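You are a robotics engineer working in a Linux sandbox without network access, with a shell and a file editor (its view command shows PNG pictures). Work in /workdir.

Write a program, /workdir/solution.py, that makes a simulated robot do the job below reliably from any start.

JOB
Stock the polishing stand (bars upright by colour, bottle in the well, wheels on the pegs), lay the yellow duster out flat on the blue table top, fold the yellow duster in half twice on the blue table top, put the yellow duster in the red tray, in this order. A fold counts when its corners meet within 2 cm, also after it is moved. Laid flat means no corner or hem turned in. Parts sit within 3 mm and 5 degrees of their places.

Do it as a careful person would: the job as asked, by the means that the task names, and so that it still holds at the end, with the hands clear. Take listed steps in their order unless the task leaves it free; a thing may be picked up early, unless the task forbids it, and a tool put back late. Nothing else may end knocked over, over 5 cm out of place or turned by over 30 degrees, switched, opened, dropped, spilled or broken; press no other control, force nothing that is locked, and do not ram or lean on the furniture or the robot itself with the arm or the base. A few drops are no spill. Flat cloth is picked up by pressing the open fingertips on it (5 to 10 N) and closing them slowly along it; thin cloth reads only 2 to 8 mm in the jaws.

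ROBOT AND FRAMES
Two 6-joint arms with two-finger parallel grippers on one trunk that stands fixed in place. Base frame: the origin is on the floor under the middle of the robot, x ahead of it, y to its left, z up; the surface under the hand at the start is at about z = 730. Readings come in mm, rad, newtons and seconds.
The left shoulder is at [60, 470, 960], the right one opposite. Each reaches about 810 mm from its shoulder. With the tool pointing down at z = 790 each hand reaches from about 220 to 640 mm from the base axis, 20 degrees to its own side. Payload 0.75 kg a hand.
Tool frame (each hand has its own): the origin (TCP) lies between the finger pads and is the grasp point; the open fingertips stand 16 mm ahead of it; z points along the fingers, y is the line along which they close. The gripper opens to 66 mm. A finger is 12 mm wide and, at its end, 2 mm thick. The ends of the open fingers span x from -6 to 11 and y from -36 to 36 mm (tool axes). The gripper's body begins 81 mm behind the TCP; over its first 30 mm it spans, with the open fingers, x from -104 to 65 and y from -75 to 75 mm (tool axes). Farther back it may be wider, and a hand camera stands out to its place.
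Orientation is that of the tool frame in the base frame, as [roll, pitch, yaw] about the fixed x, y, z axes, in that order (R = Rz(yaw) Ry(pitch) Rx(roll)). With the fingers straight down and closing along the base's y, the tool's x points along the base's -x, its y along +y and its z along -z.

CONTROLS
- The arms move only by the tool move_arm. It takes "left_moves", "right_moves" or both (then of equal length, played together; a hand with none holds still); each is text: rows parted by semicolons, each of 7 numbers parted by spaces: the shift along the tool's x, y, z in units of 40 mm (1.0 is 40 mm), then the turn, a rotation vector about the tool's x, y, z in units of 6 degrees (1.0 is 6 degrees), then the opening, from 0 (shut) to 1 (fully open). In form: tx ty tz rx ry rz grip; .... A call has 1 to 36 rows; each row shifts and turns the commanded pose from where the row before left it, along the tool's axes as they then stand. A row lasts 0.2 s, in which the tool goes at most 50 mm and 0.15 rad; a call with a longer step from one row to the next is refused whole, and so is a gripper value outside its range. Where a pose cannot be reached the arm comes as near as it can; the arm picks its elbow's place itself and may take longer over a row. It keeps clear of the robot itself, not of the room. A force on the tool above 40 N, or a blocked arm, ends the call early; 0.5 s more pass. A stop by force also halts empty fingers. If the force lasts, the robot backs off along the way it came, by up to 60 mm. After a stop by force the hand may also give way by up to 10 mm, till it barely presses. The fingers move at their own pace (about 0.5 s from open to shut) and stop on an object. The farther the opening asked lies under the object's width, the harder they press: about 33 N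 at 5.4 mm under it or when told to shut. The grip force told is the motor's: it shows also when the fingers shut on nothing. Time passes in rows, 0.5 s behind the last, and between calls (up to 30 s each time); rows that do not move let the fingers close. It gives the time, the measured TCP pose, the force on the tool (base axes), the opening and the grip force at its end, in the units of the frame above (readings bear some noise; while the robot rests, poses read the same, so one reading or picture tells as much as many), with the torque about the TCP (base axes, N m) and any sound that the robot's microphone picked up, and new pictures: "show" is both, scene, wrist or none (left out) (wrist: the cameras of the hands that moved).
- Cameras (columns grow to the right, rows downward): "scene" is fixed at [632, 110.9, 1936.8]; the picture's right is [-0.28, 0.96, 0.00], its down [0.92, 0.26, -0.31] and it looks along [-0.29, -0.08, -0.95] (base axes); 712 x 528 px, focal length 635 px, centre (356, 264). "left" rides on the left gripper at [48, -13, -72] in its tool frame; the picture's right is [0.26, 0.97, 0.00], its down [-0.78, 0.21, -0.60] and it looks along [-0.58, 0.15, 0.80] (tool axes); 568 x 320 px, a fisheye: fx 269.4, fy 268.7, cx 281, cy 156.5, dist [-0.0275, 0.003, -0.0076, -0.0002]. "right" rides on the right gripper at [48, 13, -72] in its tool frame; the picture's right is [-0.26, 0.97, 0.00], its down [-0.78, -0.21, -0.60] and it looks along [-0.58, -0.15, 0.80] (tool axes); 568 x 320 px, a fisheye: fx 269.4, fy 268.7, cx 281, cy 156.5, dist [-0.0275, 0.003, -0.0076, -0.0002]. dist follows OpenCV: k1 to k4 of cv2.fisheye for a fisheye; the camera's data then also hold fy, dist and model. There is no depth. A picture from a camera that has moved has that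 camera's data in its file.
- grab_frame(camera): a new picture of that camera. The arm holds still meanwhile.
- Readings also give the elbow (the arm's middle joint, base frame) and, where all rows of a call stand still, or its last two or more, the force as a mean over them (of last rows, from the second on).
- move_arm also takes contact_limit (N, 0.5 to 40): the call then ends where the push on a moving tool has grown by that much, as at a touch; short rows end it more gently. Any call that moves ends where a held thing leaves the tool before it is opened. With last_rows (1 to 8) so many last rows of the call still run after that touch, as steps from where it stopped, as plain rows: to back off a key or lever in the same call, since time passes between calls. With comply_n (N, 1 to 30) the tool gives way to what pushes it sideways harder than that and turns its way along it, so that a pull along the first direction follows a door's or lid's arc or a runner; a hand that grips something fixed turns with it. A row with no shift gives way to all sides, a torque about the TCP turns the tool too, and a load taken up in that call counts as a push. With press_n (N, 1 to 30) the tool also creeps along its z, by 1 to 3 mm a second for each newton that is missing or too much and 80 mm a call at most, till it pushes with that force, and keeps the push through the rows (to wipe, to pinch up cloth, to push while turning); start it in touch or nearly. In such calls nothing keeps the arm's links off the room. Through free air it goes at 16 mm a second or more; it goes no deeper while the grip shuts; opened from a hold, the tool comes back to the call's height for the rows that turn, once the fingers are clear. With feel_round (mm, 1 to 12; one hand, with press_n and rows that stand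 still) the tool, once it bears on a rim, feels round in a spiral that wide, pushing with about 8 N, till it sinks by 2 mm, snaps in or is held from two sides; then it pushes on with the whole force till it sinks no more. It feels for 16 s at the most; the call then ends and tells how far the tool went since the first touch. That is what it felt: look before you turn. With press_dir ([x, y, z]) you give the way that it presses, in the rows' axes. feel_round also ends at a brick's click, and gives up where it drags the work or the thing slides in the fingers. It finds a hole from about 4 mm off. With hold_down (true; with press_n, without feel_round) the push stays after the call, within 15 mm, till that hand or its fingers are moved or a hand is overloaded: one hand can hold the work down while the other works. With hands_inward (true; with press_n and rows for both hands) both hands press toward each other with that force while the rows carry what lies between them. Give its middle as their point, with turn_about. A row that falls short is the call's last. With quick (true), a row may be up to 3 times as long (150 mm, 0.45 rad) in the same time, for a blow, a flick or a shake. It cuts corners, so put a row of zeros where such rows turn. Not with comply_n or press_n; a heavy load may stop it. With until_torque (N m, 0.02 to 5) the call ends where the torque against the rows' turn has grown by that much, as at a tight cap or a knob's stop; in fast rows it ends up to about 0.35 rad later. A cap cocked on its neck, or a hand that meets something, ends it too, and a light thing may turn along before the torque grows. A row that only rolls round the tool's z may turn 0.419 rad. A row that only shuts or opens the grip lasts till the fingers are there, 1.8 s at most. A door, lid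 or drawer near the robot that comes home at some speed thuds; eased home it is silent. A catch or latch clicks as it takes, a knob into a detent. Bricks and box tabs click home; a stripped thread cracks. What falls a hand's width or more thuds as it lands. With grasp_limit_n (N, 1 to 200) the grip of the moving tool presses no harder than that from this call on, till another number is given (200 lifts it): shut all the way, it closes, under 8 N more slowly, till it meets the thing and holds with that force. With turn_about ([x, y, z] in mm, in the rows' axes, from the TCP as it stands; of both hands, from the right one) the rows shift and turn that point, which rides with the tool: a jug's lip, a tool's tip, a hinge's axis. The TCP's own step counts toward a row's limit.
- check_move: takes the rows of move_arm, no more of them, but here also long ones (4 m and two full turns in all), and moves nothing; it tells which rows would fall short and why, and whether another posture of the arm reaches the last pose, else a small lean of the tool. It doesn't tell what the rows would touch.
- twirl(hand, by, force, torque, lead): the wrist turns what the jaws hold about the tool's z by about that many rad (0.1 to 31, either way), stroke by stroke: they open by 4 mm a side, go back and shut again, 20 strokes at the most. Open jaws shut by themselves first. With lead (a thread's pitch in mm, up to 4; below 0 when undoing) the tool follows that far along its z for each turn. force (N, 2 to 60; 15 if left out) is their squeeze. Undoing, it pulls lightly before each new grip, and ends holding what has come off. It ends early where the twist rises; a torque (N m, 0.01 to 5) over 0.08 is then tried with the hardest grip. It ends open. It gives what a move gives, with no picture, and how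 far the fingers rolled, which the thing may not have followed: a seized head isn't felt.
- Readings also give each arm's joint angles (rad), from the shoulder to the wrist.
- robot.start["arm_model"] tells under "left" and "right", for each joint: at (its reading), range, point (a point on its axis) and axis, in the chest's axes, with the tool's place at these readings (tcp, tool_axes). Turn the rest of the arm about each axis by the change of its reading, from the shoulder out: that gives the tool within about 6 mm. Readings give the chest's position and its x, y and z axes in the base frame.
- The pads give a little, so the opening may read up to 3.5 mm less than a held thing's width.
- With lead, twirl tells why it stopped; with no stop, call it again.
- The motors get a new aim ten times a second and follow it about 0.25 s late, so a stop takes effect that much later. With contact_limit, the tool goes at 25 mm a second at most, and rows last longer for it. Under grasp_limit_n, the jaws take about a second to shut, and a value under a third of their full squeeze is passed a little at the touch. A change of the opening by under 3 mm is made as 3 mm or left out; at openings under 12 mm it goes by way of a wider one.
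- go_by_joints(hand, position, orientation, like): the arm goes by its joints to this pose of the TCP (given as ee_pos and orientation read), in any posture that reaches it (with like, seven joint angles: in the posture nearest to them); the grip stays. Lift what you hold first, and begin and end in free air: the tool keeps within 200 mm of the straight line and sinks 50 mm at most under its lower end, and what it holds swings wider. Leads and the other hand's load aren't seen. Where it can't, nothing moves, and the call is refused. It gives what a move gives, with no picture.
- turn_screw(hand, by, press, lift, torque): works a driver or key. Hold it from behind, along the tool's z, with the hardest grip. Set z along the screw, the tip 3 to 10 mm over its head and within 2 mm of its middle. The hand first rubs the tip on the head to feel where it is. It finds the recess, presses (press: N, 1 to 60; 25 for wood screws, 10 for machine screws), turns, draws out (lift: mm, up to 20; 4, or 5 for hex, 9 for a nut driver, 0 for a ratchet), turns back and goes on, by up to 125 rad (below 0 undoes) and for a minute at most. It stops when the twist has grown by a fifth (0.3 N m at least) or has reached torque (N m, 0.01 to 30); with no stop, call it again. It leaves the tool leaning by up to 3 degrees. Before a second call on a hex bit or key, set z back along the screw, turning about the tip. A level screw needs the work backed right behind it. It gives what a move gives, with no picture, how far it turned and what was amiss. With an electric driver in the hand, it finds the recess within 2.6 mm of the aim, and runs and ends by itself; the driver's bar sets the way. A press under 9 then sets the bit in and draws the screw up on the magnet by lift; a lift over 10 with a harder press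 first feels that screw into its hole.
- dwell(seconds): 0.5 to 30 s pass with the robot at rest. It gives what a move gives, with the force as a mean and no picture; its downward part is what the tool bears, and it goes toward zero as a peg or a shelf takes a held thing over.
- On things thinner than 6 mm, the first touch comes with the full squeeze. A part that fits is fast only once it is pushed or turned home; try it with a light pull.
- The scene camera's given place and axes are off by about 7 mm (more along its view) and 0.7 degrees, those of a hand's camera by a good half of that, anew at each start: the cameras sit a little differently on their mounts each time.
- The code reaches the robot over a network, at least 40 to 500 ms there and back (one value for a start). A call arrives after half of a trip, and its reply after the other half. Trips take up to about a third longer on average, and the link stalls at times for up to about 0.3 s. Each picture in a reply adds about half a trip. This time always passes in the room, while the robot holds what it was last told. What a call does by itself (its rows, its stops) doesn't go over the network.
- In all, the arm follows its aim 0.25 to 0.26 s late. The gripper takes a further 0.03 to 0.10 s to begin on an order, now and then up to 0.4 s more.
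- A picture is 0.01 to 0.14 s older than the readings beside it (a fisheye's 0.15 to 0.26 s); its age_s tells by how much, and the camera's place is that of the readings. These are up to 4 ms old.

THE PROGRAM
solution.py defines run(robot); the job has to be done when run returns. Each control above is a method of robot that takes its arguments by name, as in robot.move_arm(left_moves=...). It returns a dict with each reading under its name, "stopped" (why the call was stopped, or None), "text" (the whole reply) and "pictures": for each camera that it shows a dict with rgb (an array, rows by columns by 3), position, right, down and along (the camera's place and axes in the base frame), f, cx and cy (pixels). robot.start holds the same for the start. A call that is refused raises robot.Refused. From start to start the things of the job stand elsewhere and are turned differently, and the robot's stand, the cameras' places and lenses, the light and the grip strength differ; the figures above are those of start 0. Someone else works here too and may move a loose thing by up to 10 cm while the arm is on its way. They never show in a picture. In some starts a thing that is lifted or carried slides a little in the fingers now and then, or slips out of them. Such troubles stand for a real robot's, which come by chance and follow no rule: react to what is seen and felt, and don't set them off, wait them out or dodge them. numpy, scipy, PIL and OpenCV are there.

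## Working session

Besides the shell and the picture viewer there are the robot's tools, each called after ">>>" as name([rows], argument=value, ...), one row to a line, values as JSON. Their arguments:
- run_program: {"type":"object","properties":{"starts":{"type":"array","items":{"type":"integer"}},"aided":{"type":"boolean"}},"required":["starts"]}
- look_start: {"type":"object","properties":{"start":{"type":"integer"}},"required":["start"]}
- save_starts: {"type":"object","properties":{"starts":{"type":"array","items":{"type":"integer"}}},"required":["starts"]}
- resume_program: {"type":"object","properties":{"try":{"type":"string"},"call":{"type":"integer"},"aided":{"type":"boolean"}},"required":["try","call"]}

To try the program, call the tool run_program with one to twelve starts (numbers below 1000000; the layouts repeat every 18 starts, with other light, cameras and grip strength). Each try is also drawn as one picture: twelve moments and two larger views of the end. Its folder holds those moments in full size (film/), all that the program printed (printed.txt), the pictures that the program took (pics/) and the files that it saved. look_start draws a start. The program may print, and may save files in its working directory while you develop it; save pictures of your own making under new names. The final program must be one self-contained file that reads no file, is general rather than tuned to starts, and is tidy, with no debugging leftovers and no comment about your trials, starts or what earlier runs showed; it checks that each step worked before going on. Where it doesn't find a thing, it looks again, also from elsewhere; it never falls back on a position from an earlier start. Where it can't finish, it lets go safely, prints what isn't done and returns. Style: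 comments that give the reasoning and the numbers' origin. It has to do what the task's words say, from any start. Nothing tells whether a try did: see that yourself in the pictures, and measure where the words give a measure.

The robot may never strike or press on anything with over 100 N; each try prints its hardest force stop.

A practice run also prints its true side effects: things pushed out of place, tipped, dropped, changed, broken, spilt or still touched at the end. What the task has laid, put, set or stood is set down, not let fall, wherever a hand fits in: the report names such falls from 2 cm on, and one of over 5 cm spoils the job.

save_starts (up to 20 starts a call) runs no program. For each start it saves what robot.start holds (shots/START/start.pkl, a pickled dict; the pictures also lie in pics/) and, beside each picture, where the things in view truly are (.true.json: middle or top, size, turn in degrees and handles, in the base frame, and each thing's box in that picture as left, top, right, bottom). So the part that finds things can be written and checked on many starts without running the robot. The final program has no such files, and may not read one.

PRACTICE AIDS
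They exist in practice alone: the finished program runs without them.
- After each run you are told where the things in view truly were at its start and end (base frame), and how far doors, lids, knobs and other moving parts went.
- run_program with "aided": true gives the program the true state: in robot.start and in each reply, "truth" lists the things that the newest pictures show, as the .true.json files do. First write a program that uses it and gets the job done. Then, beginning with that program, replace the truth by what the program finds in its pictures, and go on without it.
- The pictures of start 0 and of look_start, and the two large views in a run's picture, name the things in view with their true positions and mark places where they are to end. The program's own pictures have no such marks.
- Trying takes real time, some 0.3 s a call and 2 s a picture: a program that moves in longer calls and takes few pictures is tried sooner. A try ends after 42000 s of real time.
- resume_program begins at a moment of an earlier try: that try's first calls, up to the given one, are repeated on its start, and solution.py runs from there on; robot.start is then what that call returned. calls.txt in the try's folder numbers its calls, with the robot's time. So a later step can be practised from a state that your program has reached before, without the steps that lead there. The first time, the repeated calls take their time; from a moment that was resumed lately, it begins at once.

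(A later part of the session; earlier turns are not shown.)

>>> resume_program(try="079_start0", call=300, aided=true)

```text
start 0: the program ran to its end; ended at 738 s after 9 calls; force stops 0; side effects: duster is still touched; picture: runs/082_start0/film.png
truly, at the start (base frame, mm): compound bar middle [380.0, -221.0, 766.0], turned -118.0 degrees; compound bar middle [386.0, -277.0, 766.0], turned 44.0 degrees; compound bar middle [316.0, 28.0, 766.0], turned 109.0 degrees; felt wheel middle [332.0, -69.0, 739.0], turned 58.0 degrees; felt wheel middle [305.0, -216.0, 739.0], turned 76.0 degrees; felt wheel middle [303.0, -331.0, 739.0], turned 110.0 degrees; polish bottle middle [433.0, -381.0, 770.0], turned -48.0 degrees; yellow duster middle [505.0, 97.0, 750.0], its own corners [[527.0, 59.0, 731.0], [508.0, -37.0, 733.0], [458.0, 104.0, 799.0], [561.0, 197.0, 731.0]], 30% lying open; blue table top top [493.0, 80.0, 730.0], turned 90.0 degrees; red tray top [450.0, 375.0, 734.0], turned 90.0 degrees; red tray middle [450.0, 375.0, 742.0], turned -90.0 degrees
truly, at the end (base frame, mm): compound bar middle [562.0, -142.0, 774.0], turned -91.0 degrees; compound bar middle [563.0, -201.0, 774.0], turned 90.0 degrees; compound bar middle [563.0, -263.0, 774.0], turned 90.0 degrees; felt wheel middle [500.0, -146.0, 747.0], turned 20.0 degrees; felt wheel middle [500.0, -314.0, 747.0], turned 47.0 degrees; felt wheel middle [500.0, -230.0, 747.0], turned 88.0 degrees; polish bottle middle [561.0, -330.0, 778.0], turned -1.0 degrees; yellow duster middle [348.0, 133.0, 752.0], its own corners [[276.0, 116.0, 804.0], [321.0, 87.0, 790.0], [289.0, 236.0, 731.0], [293.0, 228.0, 734.0]], 28% lying open; blue table top top [493.0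, 80.0, 730.0], turned 90.0 degrees; red tray top [450.0, 375.0, 734.0], turned 90.0 degrees; brown spares box left lid wing middle [332.0, -685.0, 731.0], turned to 0.0 degrees (shut 90.0, open 0.0); red tray middle [450.0, 375.0, 742.0], turned -90.0 degrees; brown spares box lid flap middle [428.0, -587.0, 731.0], turned to 0.0 degrees (shut 90.0, open 0.0); brown spares box lid middle [428.0, -688.0, 731.0], turned to 0.0 degrees (shut 90.0, open 0.0); brown spares box left back ear middle [322.0, -795.0, 731.0], turned to 0.0 degrees (shut 90.0, open 0.0); brown spares box back wall middle [428.0, -795.0, 731.0], turned to -0.0 degrees (shut 90.0, open 0.0)
truly, parts that move: brown spares box left lid wing turns from 90 (shut) to 0 (open) degrees: 0 at the start, 0 to 0 on the way, 0 at the end; brown spares box lid flap turns from 90 (shut) to 0 (open) degrees: 0 at the start, 0 to 0 on the way, 0 at the end; brown spares box lid turns from 90 (shut) to 0 (open) degrees: 0 at the start, 0 to 0 on the way, 0 at the end; brown spares box left back ear turns from 90 (shut) to 0 (open) degrees: 0 at the start, 0 to 0 on the way, 0 at the end; brown spares box back wall turns from 90 (shut) to 0 (open) degrees: -0 at the start, -0 to -0 on the way, -0 at the end; brown spares box right lid wing turns from 90 (shut) to 0 (open) degrees: 0 at the start, 0 to 0 on the way, 0 at the end
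```

```bash
cd /workdir; dev/fk.sh 080 081 082 | grep -v "tips\| end \| up "; sed -i 's/raw.py 3 0.8/raw.py 4 0.65/' dev/see.sh; dev/see.sh 080 081 082
```

```text
== 080_start0
300 JOB all2(w,c)
306 left w 6.10
307 pinched! [[305,-55,13],[306,-58,6],[288,222,1],[292,215,4]]  top 35.00 
311 laid [[295,202,60],[300,165,34],[289,248,1],[292,241,3]]  top 60.00 
315 = f2 [[300,221,46],[293,177,23],[289,248,1],[292,241,3]] top 46.00 {10: 50,20: 54,21: 74,30: 48,31: 67,32: 8} [149. 148.]
326 comb left [12.4 14.5 13.7 13.4 12.4 12.7]
329 = cb [[298,288,35],[306,279,34],[307,288,1],[309,278,3]] top 45.00 {10: 12,20: 35,21: 34,30: 35,31: 31,32: 10} [150. 143.]
== 081_start0
300 JOB G(END_SIDE=-1); all2(w,c)
306 left w 3.20
307 pinched! [[274,-61,1],[283,-64,1],[314,221,1],[308,218,1]]  top 27.00 
309 Traceback (most recent call last):
 exec(job,globals(),dict(w=w,c=cloth))
 c = f2(w,c); views(w,c); c = cb(w,c); views(w,c); return c
 def f2(w,c): w.fold_along(c); return rel(w,f2)
 end,way = self.duster().end(-out,size[0],middle,60)
 raise Lost
<run_path>.Lost

== 082_start0
300 JOB G(END_OUT=12.,END_TAB=48.,END_TILT=4.); all2(w,c)
306 left w 3.70
307 pinched! [[304,-58,1],[308,-54,1],[288,230,1],[292,223,4]]  top 38.00 
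309 Traceback (most recent call last):
 exec(job,globals(),dict(w=w,c=cloth))
 c = f2(w,c); views(w,c); c = cb(w,c); views(w,c); return c
 def f2(w,c): w.fold_along(c); return rel(w,f2)
 end,way = self.duster().end(-out,size[0],middle,60)
 raise Lost
<run_path>.Lost
Traceback (most recent call last):
  File "/workdir/dev/raw.py", line 7, in <module>
    fs=sorted(glob.glob(d+'/v*.pkl')) if nums=='all' else [d+'/v%03d.pkl'%int(n) for n in nums.split(',')]
                                                                          ~~~^^^
ValueError: invalid literal for int() with base 10: ''
```

View /workdir/v/a.png

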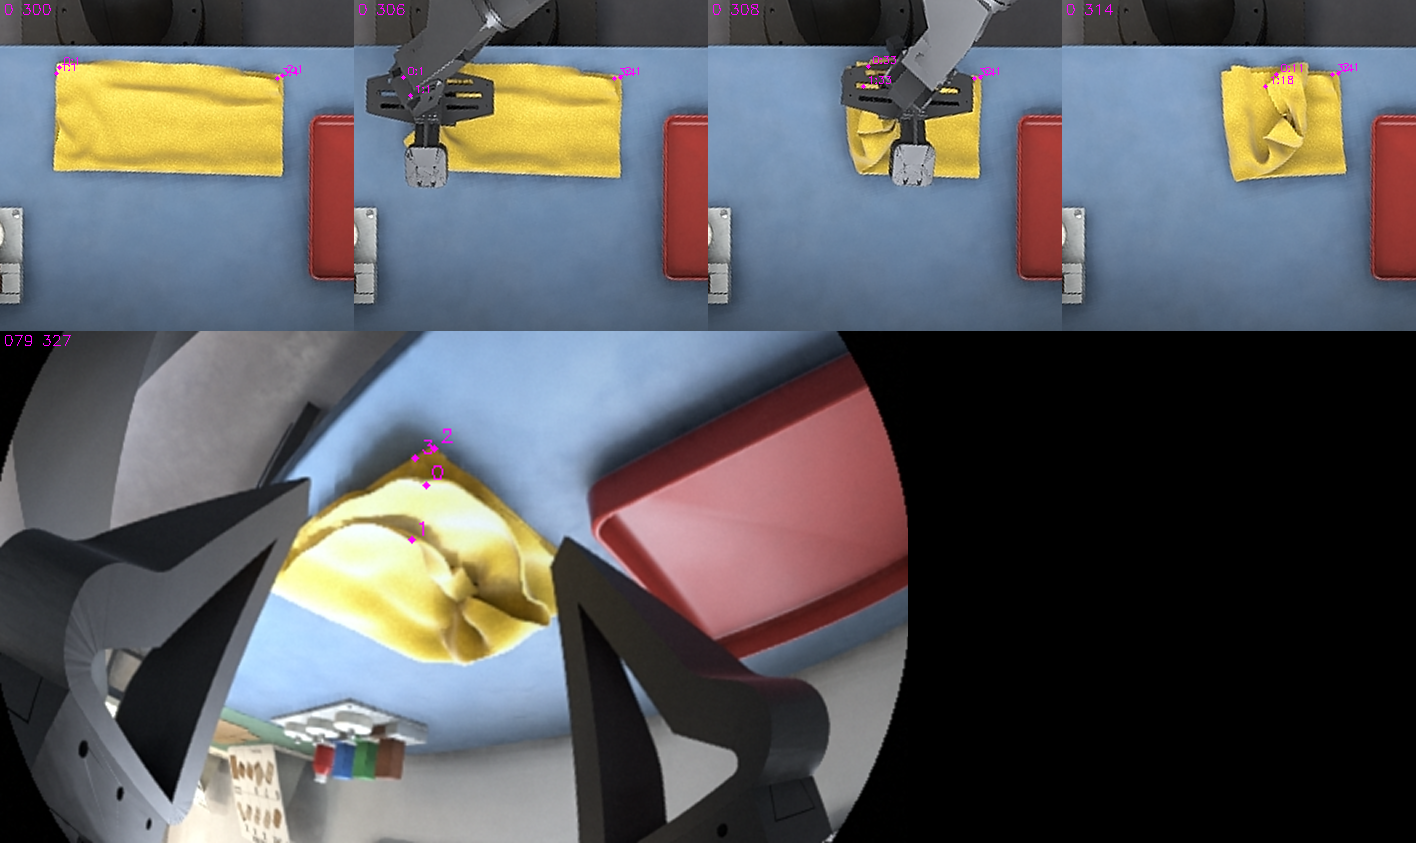

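```bash
cd /workdir && ls && wc -l src/*.py
```

```text
__pycache__
b.sh
build.py
dev
kin0.py
mont.py
pics
runs
shots
solution.py
src
src_old1
src_old2
src_old3
src_old4
src_old5
src_old6
start0
v
zoom.py
   102 src/00_head.py
   218 src/10_arm.py
   220 src/20_vision.py
   301 src/30_world.py
   216 src/40_parts.py
    78 src/45_room.py
   320 src/50_stock.py
   209 src/55_cloth.py
   248 src/60_hands.py
   289 src/70_duster.py
   123 src/80_fold.py
  2324 total
```

```bash
cd /workdir && cat src/80_fold.py && cat src/60_hands.py
```

```text
# ---------------------------------------------------------------- folding, and the tray

FOLD_TAB = 27.0                         # a pinched hem comes to lie this far beyond the fingertips
FOLD_TWIST = 2.0
FOLD_X = 250.0
END_SPAN, END_OUT = 64.0, 6.0           # the strip's end is straddled this wide, one finger so far outside it
END_TAB, END_ASIDE = 54.0, 0.0
END_TOP, END_DX, END_TILT, END_STILL, END_SIDE, END_SPEED = 100.0, 0.0, 3.0, 0.45, 1, 13
COMB_HEIGHT = 13.0                      # four layers lie 11 high


class Folder(Spreader):
    """Each fold ends with a look at the half that rests, and the hands bring the held end onto that half's end."""

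    def fold_across(self, cloth):
        """The first fold. Both hands hang the duster by its near hem, sweep the far half onto the table with its
        hem toward the robot, and come back with the near half. So the creased hem keeps its side up, and lies flat."""
        middle, ahead, size = cloth.frame()
        near, out = cloth.end(-ahead, size[1], middle, 90)
        spots = {arm: cloth.nearest(near - side * (size[1] / 2 - HEM_END) * left_of(out)) - HEM_DEPTH * out
                 for arm, side in zip(self.arms, (1, -1))}
        pair = self.best_pair(*(self.pinch_options(arm, spot, left_of(out), (0,), SPAN) for arm, spot in spots.items()))
        if not pair:
            raise Lost
        apart = self.pinch_both(*pair[1:]) - 2
        cloth_truth(self, "pinched!")
        length, start = SIDE - FOLD_TAB, np.array([FOLD_X, self.bed[1] - 10])
        # The lower hem touches down at once and trails 40 mm, so that it can't turn under.
        sweep = [(0, 0.6), (0, 1.1), (25, 0.9), (40 + 0.3 * length, 0.8), (40 + 0.52 * length, 0.68), (40 + 0.62 * length, 0.54)]
        self.carry_both([at(tips(self.left) + tips(self.right), 2 * 40 + TABLE_Z) / 2, *(at(start + step * X, part * length) for step, part in sweep)], apart, 17)
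        end, out = self.duster().end(-X, SIDE, start, 90)
        cloth_truth(self, "up")
        note("end", end, angle_of(-out) / DEG)
        # The resting half lies askew by as much as one hand has taken in more cloth than the other.
        goal, radius = end - FOLD_TAB * out, SIDE / 2 - FOLD_TAB
        arc = [(radius + 5, radius + 5), (0.55 * radius, 0.8 * radius), (0.17 * radius, 0.42 * radius), (3, 24), (0, 11)]
        self.carry_both([at(goal - step * out, height) for step, height in arc], apart, 12, yaw=FOLD_TWIST * angle_of(-out))
        cloth_truth(self, "laid")
        note("tips", tips(self.left), tips(self.right), goal)
        self.let_go(*self.arms)

    def straddle(self, arm, edge, inward, span, out):
        """Take all the layers at an edge: one finger pins them, while the other comes from `out` mm outside and
        pushes them up into a ridge. A pinch from above would get the top layer only."""
        pose = self.pinch_pose(arm, edge + (span / 2 - out) * inward, left_of(inward), span=span)
        # The inner finger stands on the layers, and the outer one has to reach the table all the same.
        self.pinch(arm, pose and pose.moved(3 * UP, END_TILT * DEG * np.cross(-UP, np.r_[inward, 0])), span, END_STILL * span * inward)

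    def arc(self, arm, way, stations):
        """Take the fingertips through (point, pitch along `way`, yaw) stations, the angles counted from now on."""
        rows = paced([(*tips(arm), 0, 0), *((*point, 100 * pitch, 100 * yaw) for point, pitch, yaw in stations)], END_SPEED)[1:]
        turns = [rot_z(yaw / 100) @ rot(pitch / 100 * np.r_[left_of(way), 0]) @ arm.pose.R for pitch, yaw in rows[:, 3:]]
        self.bear({arm: [Pose(row[:3] - R @ PINCH, R) for row, R in zip(rows, turns)]})

    def fold_along(self, cloth):
        """The second fold: the left hand brings the strip's right end onto its left end."""
        arm, (middle, ahead, size) = self.left, cloth.frame()
        end, out = cloth.end(-END_SIDE * left_of(ahead), size[0], middle, 90)
        self.straddle(arm, cloth.nearest(end + END_DX * ahead), -out, END_SPAN, END_OUT)
        cloth_truth(self, "pinched!")
        # Only 88 mm are free between the jaws and the fold. On a higher arc the resting half would be dragged.
        start, run = tips(arm)[:2], -(SIDE - 2 * END_TAB) * out
        self.arc(arm, -out, [(at(start + part * run, height), part * 20 * DEG, 0)
                             for part, height in ((0.06, 0.3 * END_TOP), (0.25, 0.8 * END_TOP), (0.5, END_TOP), (0.7, 0.85 * END_TOP))])
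        end, way = self.duster().end(-out, size[0], middle, 60)
        cloth_truth(self, "up")
        start, turn = tips(arm)[:2], wrap(angle_of(way) - angle_of(-out))
        run = end - END_TAB * way - (END_ASIDE + END_DX) * END_SIDE * left_of(way) - start
        note("end", end, turn / DEG, run)
        self.arc(arm, way, [(at(start + part * run, height), part * 8 * DEG, part * turn)
                            for part, height in ((0.4, 0.65 * END_TOP), (0.85, 34), (1, 18))])
        cloth_truth(self, "laid")
        note("tips", tips(arm), start + run)
        # The rear finger stays, and the front one makes room for the end to unroll.
        parts = np.linspace(0.25, 1, 4)
        self.play({arm: [arm.pose.moved(part * np.r_[20 * way, 6]) for part in parts]}, {arm: np.maximum(13, 40 * parts)})
        self.go(arm, hovering(arm.pose, FLIGHT), speed=15)

    def comb(self, start, end, height):
        """Draw both open fingertips, side by side, just over the duster. That unrolls what curls back on top."""
        options = [(*option, arm) for arm in self.arms for option in self.pinch_options(arm, end, end - start, (0, -15, 15, -30, 30), 64)]
        for _, pose, arm in sorted(options, key=lambda option: option[0]):
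            first, last = (Pose(at(spot, height) - pose.R @ PINCH, pose.R) for spot in (start, end))
            if min(arm.room(first), arm.room(hovering(first, 75))) > 0.02:
                self.fly(arm, hovering(first, 75), opening=64)
                self.go(arm, first.raised(4), speed=12)
                lift, zs = 0.0, []                              # the joints' friction changes the height on the way
                for part in np.linspace(0, 1, 6):
                    self.go(arm, first.toward(last, part).raised(lift), speed=10)
                    lift += 0.7 * (TABLE_Z + height - tips(arm)[2]); zs.append(tips(arm)[2] - 730)
                note("comb", arm.name, np.array(zs))
                self.go(arm, hovering(arm.pose, FLIGHT), speed=15)
                self.park(arm)
                return

    def comb_packet(self, cloth, aside=25.0, height=COMB_HEIGHT):
        """The outer layer's end stays rolled up as the jaws had it."""
        middle, ahead, size = cloth.frame()
        way = END_SIDE * left_of(ahead)
        end = middle + size[1] / 2 * way - aside * ahead
        self.comb(end - 115 * way, end + 12 * way, height)

    def into_tray(self, cloth):
        """Take the packet by its folded edge and lay it in the tray.

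        A pinch from above would get the top layer only. So one finger pins all the layers and stays,
        while the other comes from the bare table and turns the edge up against it.
        """
        arm, span, inset = self.left, 60.0, 32.0
        middle, ahead, _ = cloth.frame()
        across = left_of(ahead)
        middle, length = cloth.chord(middle, across, 30)
        pose = self.pinch_pose(arm, middle + (length / 2 - inset + span / 2) * across, ahead, span=span)
        self.pinch(arm, pose, span, -0.45 * span * across)
        cloth_truth(self, "pinched!")
        way = self.tray.R[:2, 1]
        end = self.tray.p[:2] + 50 * way
        self.carry(arm, [at(tips(arm)[:2] - 20 * across, 100), at(tips(arm)[:2] - 40 * across, 180),
                         at(end - 150 * way, 180)], self.tray.yaw, 15)
        cloth_truth(self, "hung!")
        self.carry(arm, [at(end - step * way, height) for step, height in ((130, 157), (97, 107), (37, 67), (18, 30), (0, 14))],
                   self.tray.yaw, 15)
        self.let_go(arm)
# ---------------------------------------------------------------- pinching and carrying cloth

PINCH = np.array([TIP_X, 0.0, TIP])     # where the fingertips meet, in the tool frame
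SPAN = 36.0                             # the opening with which a pinch begins; from less the cloth slips out
PRESS = 6.0                             # N; with the joints' friction the fingertips then press about 9
TILTS = np.arange(-24, 79, 3) * DEG
# Corner points of what the hand has within the box of its body: bracket, rails, camera, wrist and fingers.
HAND_SHAPE = np.vstack([box_points(-104, 0, -42, 42, -111, -81), box_points(-28, 28, -75, 75, -111, -81),
                        box_points(30, 72, -34, 34, -110, -61), box_points(-45, 45, -45, 45, -260, -140),
                        box_points(-2, 9, -20, 20, TIP, TIP)])


class Lost(Exception):
    """A hand did not get the duster, or no longer has it."""


def tips_at(point, heading, lean=0.0, pitch=0.0, roll=0.0):
    """A hand with its fingertips at a point, and the ridge in its jaws along `heading`. The fingers swing from
    straight down by `lean` along the ridge, which leaves the jaws level, and then by `pitch` to its left."""
    R = rot(pitch * rot_z(heading)[:, 0]) @ hand_turn(heading, lean) @ rot_z(-roll)
    return Pose(point - R @ PINCH, R)


def reaching(arm, point, heading, least=-np.inf, roll=0.0):
    """Such poses for each of the TILTS in the arm's plane, with no less lean than `least`."""
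    off = bearing(arm, point) - heading
    leans = np.maximum(least, np.arcsin(np.sin(TILTS) * np.cos(off)))
    pitches = np.arctan(np.tan(TILTS) * np.sin(off))
    return [tips_at(point, heading, lean, pitch, roll) for lean, pitch in zip(leans, pitches)]


def least_lean(apart):
    """Hands that face each other have to lean apart by so much, or their brackets meet."""
    return min(36 * DEG, (255 - apart) * 0.22 * DEG)


def tips(arm):
    return arm.pose(PINCH)


def holding(arm):
    return 0.8 < arm.width < 16         # empty jaws read 0, a pinch of the duster 2 and more


def angle_of(way):
    return np.arctan2(way[1], way[0])


def left_of(way):
    return np.array([-way[1], way[0]])


def bearing(arm, point):
    """The heading from the shoulder to a point: leaning this way lengthens the reach most."""
    return angle_of(point[:2] - arm.shoulder[:2])


def heading_of(pose):
    """The heading that a hand has when it is set upright by the shortest turn."""
    axis = np.cross(pose.R[:, 2], -UP)
    return angle_of(-rot(unit(axis) * np.arctan2(norm(axis), -pose.R[2, 2])) @ pose.R[:, 0])


def hands_gaps(lefts, rights):
    """The gap between the hands for each pair of these poses: the widest slab that fits between them."""
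    yaw = angle_of(lefts[0](PINCH) - rights[0](PINCH))
    normals = np.array([(rot_z(yaw + turn * DEG) @ rot_y(tilt * DEG))[:, 0]
                        for turn in (-30, 0, 30) for tilt in range(-45, 46, 15)]).T
    left, right = (np.array([pose(HAND_SHAPE) for pose in poses]) @ normals for poses in (lefts, rights))
    return (left.min(1)[:, None] - right.max(1)).max(2)


def forearm_gap(arm, pose, other):
    """How near the other hand, at its pose, is to the axis of this arm's forearm."""
    return norm(np.linspace(*arm.joints_at(arm.solve(pose)), 12)[:, None] - other(HAND_BODY)).min()


def paced(stations, speed):
    """One row of numbers for each row of a move through these stations."""
    lengths = np.r_[0, np.cumsum(norm(np.diff(stations, axis=0)) + 1e-3)]
    marks = lengths[-1] * np.r_[0, eased(lengths[-1] / speed)]
    return np.array([np.interp(marks, lengths, column) for column in np.transpose(stations)]).T


def laying(run, length):
    """(way gone, height) for laying down what hangs `length` below the fingertips, on a run of that length.

    The lower hem touches down at once and is swept along the table, so that it trails and can't turn
    under. Then the hands come down on the arc on which a chain that drags on the table is just taut.
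    """
    return [(20, 0.85 * length), (run - 0.68 * length - 12, 0.78 * length), (run - 0.46 * length - 12, 0.66 * length),
            (run - 0.27 * length - 12, 0.47 * length), (run - 0.09 * length - 12, 0.22 * length + 6), (run, 24), (run, 8)]


def flinging(end, way, start, run, length):
    """The points, one for each row, at which the fingertips fling out what hangs `length` below them, and lay it down.

    Let straight down, its lower end would as likely turn under as not. So the hands go along `way` for half of its
    swing, from `start` to `run` beyond the `end`, and drop as it whips out ahead of them. Then they draw it back, slowly
    lest it slide on. The numbers are those that opened the worst curled ends in a model of a hanging chain.
    """
    low = 0.54 * length
    swing = [(start, length + 40), (0.47 * start + 0.53 * run, length + 22), (run, length + 40), (run - 32, min(length, low + 122))]
    drag = paced([(run - 46, low), (0.56 * (run - 46), 0.8 * low), (0.24 * (run - 46), 0.45 * low), (8, 24), (0, 9)], 28)
    return [at(end + step * way, height) for step, height in [*swing, *drag]]


class Pincher(Stocker):
    rolls = None                        # by how much each hand, as it pinched, was turned from facing the other

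    def carried(self, arm, options, quick_rows):
        """A path through one of each row's poses: it tilts the hand as little and as smoothly as the reach and
        the things around allow. The first row of `options` is where the hand stands."""
        offs = np.array([rotvec(arm.pose.R @ pose.R.T) for pose in options[0]])
        first = np.argmin(norm(offs))
        columns, body = self.obstacles(), hand_points(8)
        change, calm_rows = np.abs(TILTS - TILTS[:, None]), len(options) - 1 - quick_rows
        totals, rows, choices, joints = 9 * change[first], [], [], []
        for k, poses in enumerate(options[1:], 1):
            askew = rot(offs[first] * max(0.0, 1 - k / max(12, 0.6 * calm_rows)))     # what the hand is turned otherwise goes out on the way
            rows.append([Pose(pose(PINCH) - askew @ pose.R @ PINCH, askew @ pose.R) for pose in poses])
            joints.append(np.array([arm.solve(pose) for pose in rows[-1]]))
            rooms = np.minimum(joints[-1] - arm.low, arm.high - joints[-1]).min(1)
            gaps = np.array([min(columns.clearance(pose(body)), pose(HAND_BODY)[:, 2].min() - TABLE_Z) for pose in rows[-1]])
            steps = change + 99 * (change > (7 if k <= calm_rows else 19) * DEG)
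            if k > calm_rows:           # a joint turns 0.4 rad in a row; for more, the row lasts longer
                steps = steps + 20 * (np.abs(joints[-1][:, None] - joints[-2]).max(2) - 0.36).clip(0)
            choices.append((totals + steps).argmin(1))
            totals = (totals + steps).min(1) + 0.3 * np.abs(TILTS) + 100 * (0.05 - rooms).clip(0) + 0.3 * (15 - gaps).clip(0)
        path, k = [], totals.argmin()
        for poses, choice in zip(rows[::-1], choices[::-1]):
            path.insert(0, poses[k])
            k = choice[k]
        gap, room = min(columns.clearance(pose(body)) for pose in path), min(arm.room(pose) for pose in path)
        if gap < 8 or room < 0: note("CARRY TIGHT", arm.name, gap, room)
        return path

    def carry(self, arm, points, heading=None, speed=22.0, fling=()):
        """Take the fingertips through the points, and then through those of a `fling`, one in each row.
        By the last of the former the hand is turned to `heading`, or else in line with the arm."""
        points = paced([tips(arm), *points], speed)
        near, far = bearing(arm, points[0]), bearing(arm, points[-1])
        headings = np.linspace(near + wrap(heading_of(arm.pose) - near),
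                               far + (0.0 if heading is None else wrap(heading - far)), len(points))
        rows = [*zip(points, headings), *((point, headings[-1]) for point in fling)]
        self.bear({arm: self.carried(arm, [reaching(arm, *row) for row in rows], len(fling))}, len(fling))

    def carry_both(self, middles, apart, speed=22.0, toe=0.0, fling=(), yaw=0.0):
        """The same for the middle between both hands' fingertips. By the second point the hands are so far apart
        and side by side, facing `yaw`. With `toe` they turn the ends of what they hold away from the robot."""
        left, right = tips(self.left), tips(self.right)
        undone = np.maximum(0.0, 1 - np.arange(len(middles) + 1) / 2)
        yaws, spans = yaw + undone * wrap(angle_of(left - right) - np.pi / 2 - yaw), apart + undone * (norm(left - right) - apart)
        stations = [*paced(np.c_[[(left + right) / 2, *middles], 200 * yaws, spans], speed),     # a turn counts 200 mm a rad
                    *((*point, 0.0, apart) for point in fling)]
        paths = {arm: self.carried(arm, [
            reaching(arm, (x, y, z) + side * span / 2 * rot_z(turn / 200)[:, 1], turn / 200 - side * np.pi / 2,
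                     least_lean(span), self.rolls[arm.name] - side * toe) for x, y, z, turn, span in stations], len(fling))
            for arm, side in zip(self.arms, (1, -1))}
        gap = min(hands_gaps([a], [b]).min() for a, b in zip(*paths.values()))
        if gap < 10: note("HANDS TIGHT", gap)
        self.bear(paths, len(fling))

    def bear(self, paths, quick_rows=0):
        """Play paths, their last rows in a quick call, and make sure that the hands still hold."""
        count = len(next(iter(paths.values()))) - quick_rows
        for part, options in [(slice(count), {})] + [(slice(count, None), {"quick": True})] * (quick_rows > 0):
            if options: cloth_truth(self, "sheet")
            if self.play({arm: path[part] for arm, path in paths.items()}, **options):
                raise Lost
            self.check_hold(*paths)

    def check_hold(self, *arms):
        if not all(holding(arm) for arm in arms):
            raise Lost

    def pinch_options(self, arm, spot, along, turns, span):
        """(cost, pose) for the ways to pinch at a spot, with the ridge turned from the direction `along` by
        one of `turns`. Upright and unturned is best."""
        columns, points, ahead = self.obstacles(), hand_points(span), bearing(arm, spot)
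        options = []
        for turn, flip in itertools.product(np.multiply(turns, DEG), (0, np.pi)):
            heading = angle_of(along) + turn + flip
            off = abs(wrap(heading - ahead))
            for lean in np.arange(-36, 37, 6) * DEG if off < 150 * DEG else ():
                pose = tips_at(at(spot, 0), heading, lean)
                if min(arm.room(pose), arm.room(hovering(pose, 75))) > 0.02:
                    gap = min(columns.clearance(pose(points)), columns.clearance(hovering(pose, 75)(points)))
                    if gap > 4:
                        options.append((1.5 * abs(lean) + lean ** 2 + abs(turn) + 0.25 * off - min(gap, 20) / 20, pose))
        return options

    def pinch_pose(self, arm, spot, along, turns=(0,), span=SPAN):
        """The best of those poses, or None."""
        options = self.pinch_options(arm, spot, along, turns, span)
        return min(options, key=lambda option: option[0], default=(0, None))[1]

    def best_pair(self, lefts, rights):
        """Of both hands' options, the cheapest pair (cost, left pose, right pose) that leaves room between the
        hands, and with which the wrists can turn till the hands are side by side; or None."""
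        if not lefts or not rights:
            return None
        turn = wrap(np.pi / 2 - angle_of(lefts[0][1](PINCH) - rights[0][1](PINCH)))
        costs = [np.array([cost + 99 * (abs(wrap(heading_of(pose) - bearing(arm, pose.p)) + turn) > 145 * DEG)
                           for cost, pose in options]) for arm, options in zip(self.arms, (lefts, rights))]
        lefts, rights = ([pose for _, pose in options] for options in (lefts, rights))
        totals = costs[0][:, None] + costs[1] + 99 * (hands_gaps(lefts, rights) < 15) + abs(turn) / 2
        for i, k in zip(*np.unravel_index(totals.argsort(axis=None), totals.shape)):
            if totals[i, k] > 50 or abs(turn) > 112 * DEG:
                return None
            # Closer than 65 mm the robot takes the arms to meet.
            if min(forearm_gap(self.left, lefts[i], rights[k]), forearm_gap(self.right, rights[k], lefts[i])) > 70:
                return totals[i, k], lefts[i], rights[k]
        return None

    def pinch_both(self, left, right, span=SPAN):
        """Pinch at both poses, the nearer one first, since the other arm reaches over it. Returns their distance."""
        facing = angle_of(left(PINCH) - right(PINCH))
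        self.rolls = {"left": heading_of(left) - facing - np.pi, "right": heading_of(right) - facing}
        for arm, pose in sorted(zip(self.arms, (left, right)), key=lambda pair: pair[1].p[0]):
            self.pinch(arm, pose, span)
        return norm(tips(self.left) - tips(self.right))

    def touch(self, arm, pose, span, force):
        """Come down on the table at a pose, the fingers `span` apart."""
        if pose is None:
            raise Lost
        self.fly(arm, hovering(pose, 75), opening=span)
        self.go(arm, hovering(pose, 18), speed=15)
        self.play({arm: [pose.raised(9)]})
        self.press(arm, force, 8)
        note("pressed", arm.name, tips(arm), arm.pose.p - pose.p, arm.force, "heading", heading_of(pose) / DEG, "lean", np.arccos(min(1, -pose.R[2, 2])) / DEG)

    def stroke(self, arm, path, widths, force):
        """Go through a path on the table while the fingertips keep pressing."""
        self.play({arm: path}, {arm: widths}, pressing=True, press_n=force, press_dir=list(arm.aim_R.T @ -UP), grasp_limit_n=200)

    def pinch(self, arm, pose, span=SPAN, shift=(0.0, 0.0)):
        """Press the open fingertips on the table at a pose and close them, going by `shift` meanwhile."""
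        self.touch(arm, pose, span, PRESS)
        widths = np.r_[np.linspace(span, 13, int(span / 6) - 1)[1:], 0, 0]       # the jaws take no small steps under 12 mm
        self.stroke(arm, [arm.pose.moved(np.r_[shift, 0] * (1 - width / span)) for width in widths], widths, PRESS)
        note("pinched", arm.name, arm.pose.p - pose.p, arm.force, arm.width)
        self.check_hold(arm)

    def let_go(self, *arms):
        self.hold_still({arm: 24.0 for arm in arms}, 2)
        self.play({arm: line(arm.pose, hovering(arm.pose, FLIGHT), 15) for arm in arms})
```

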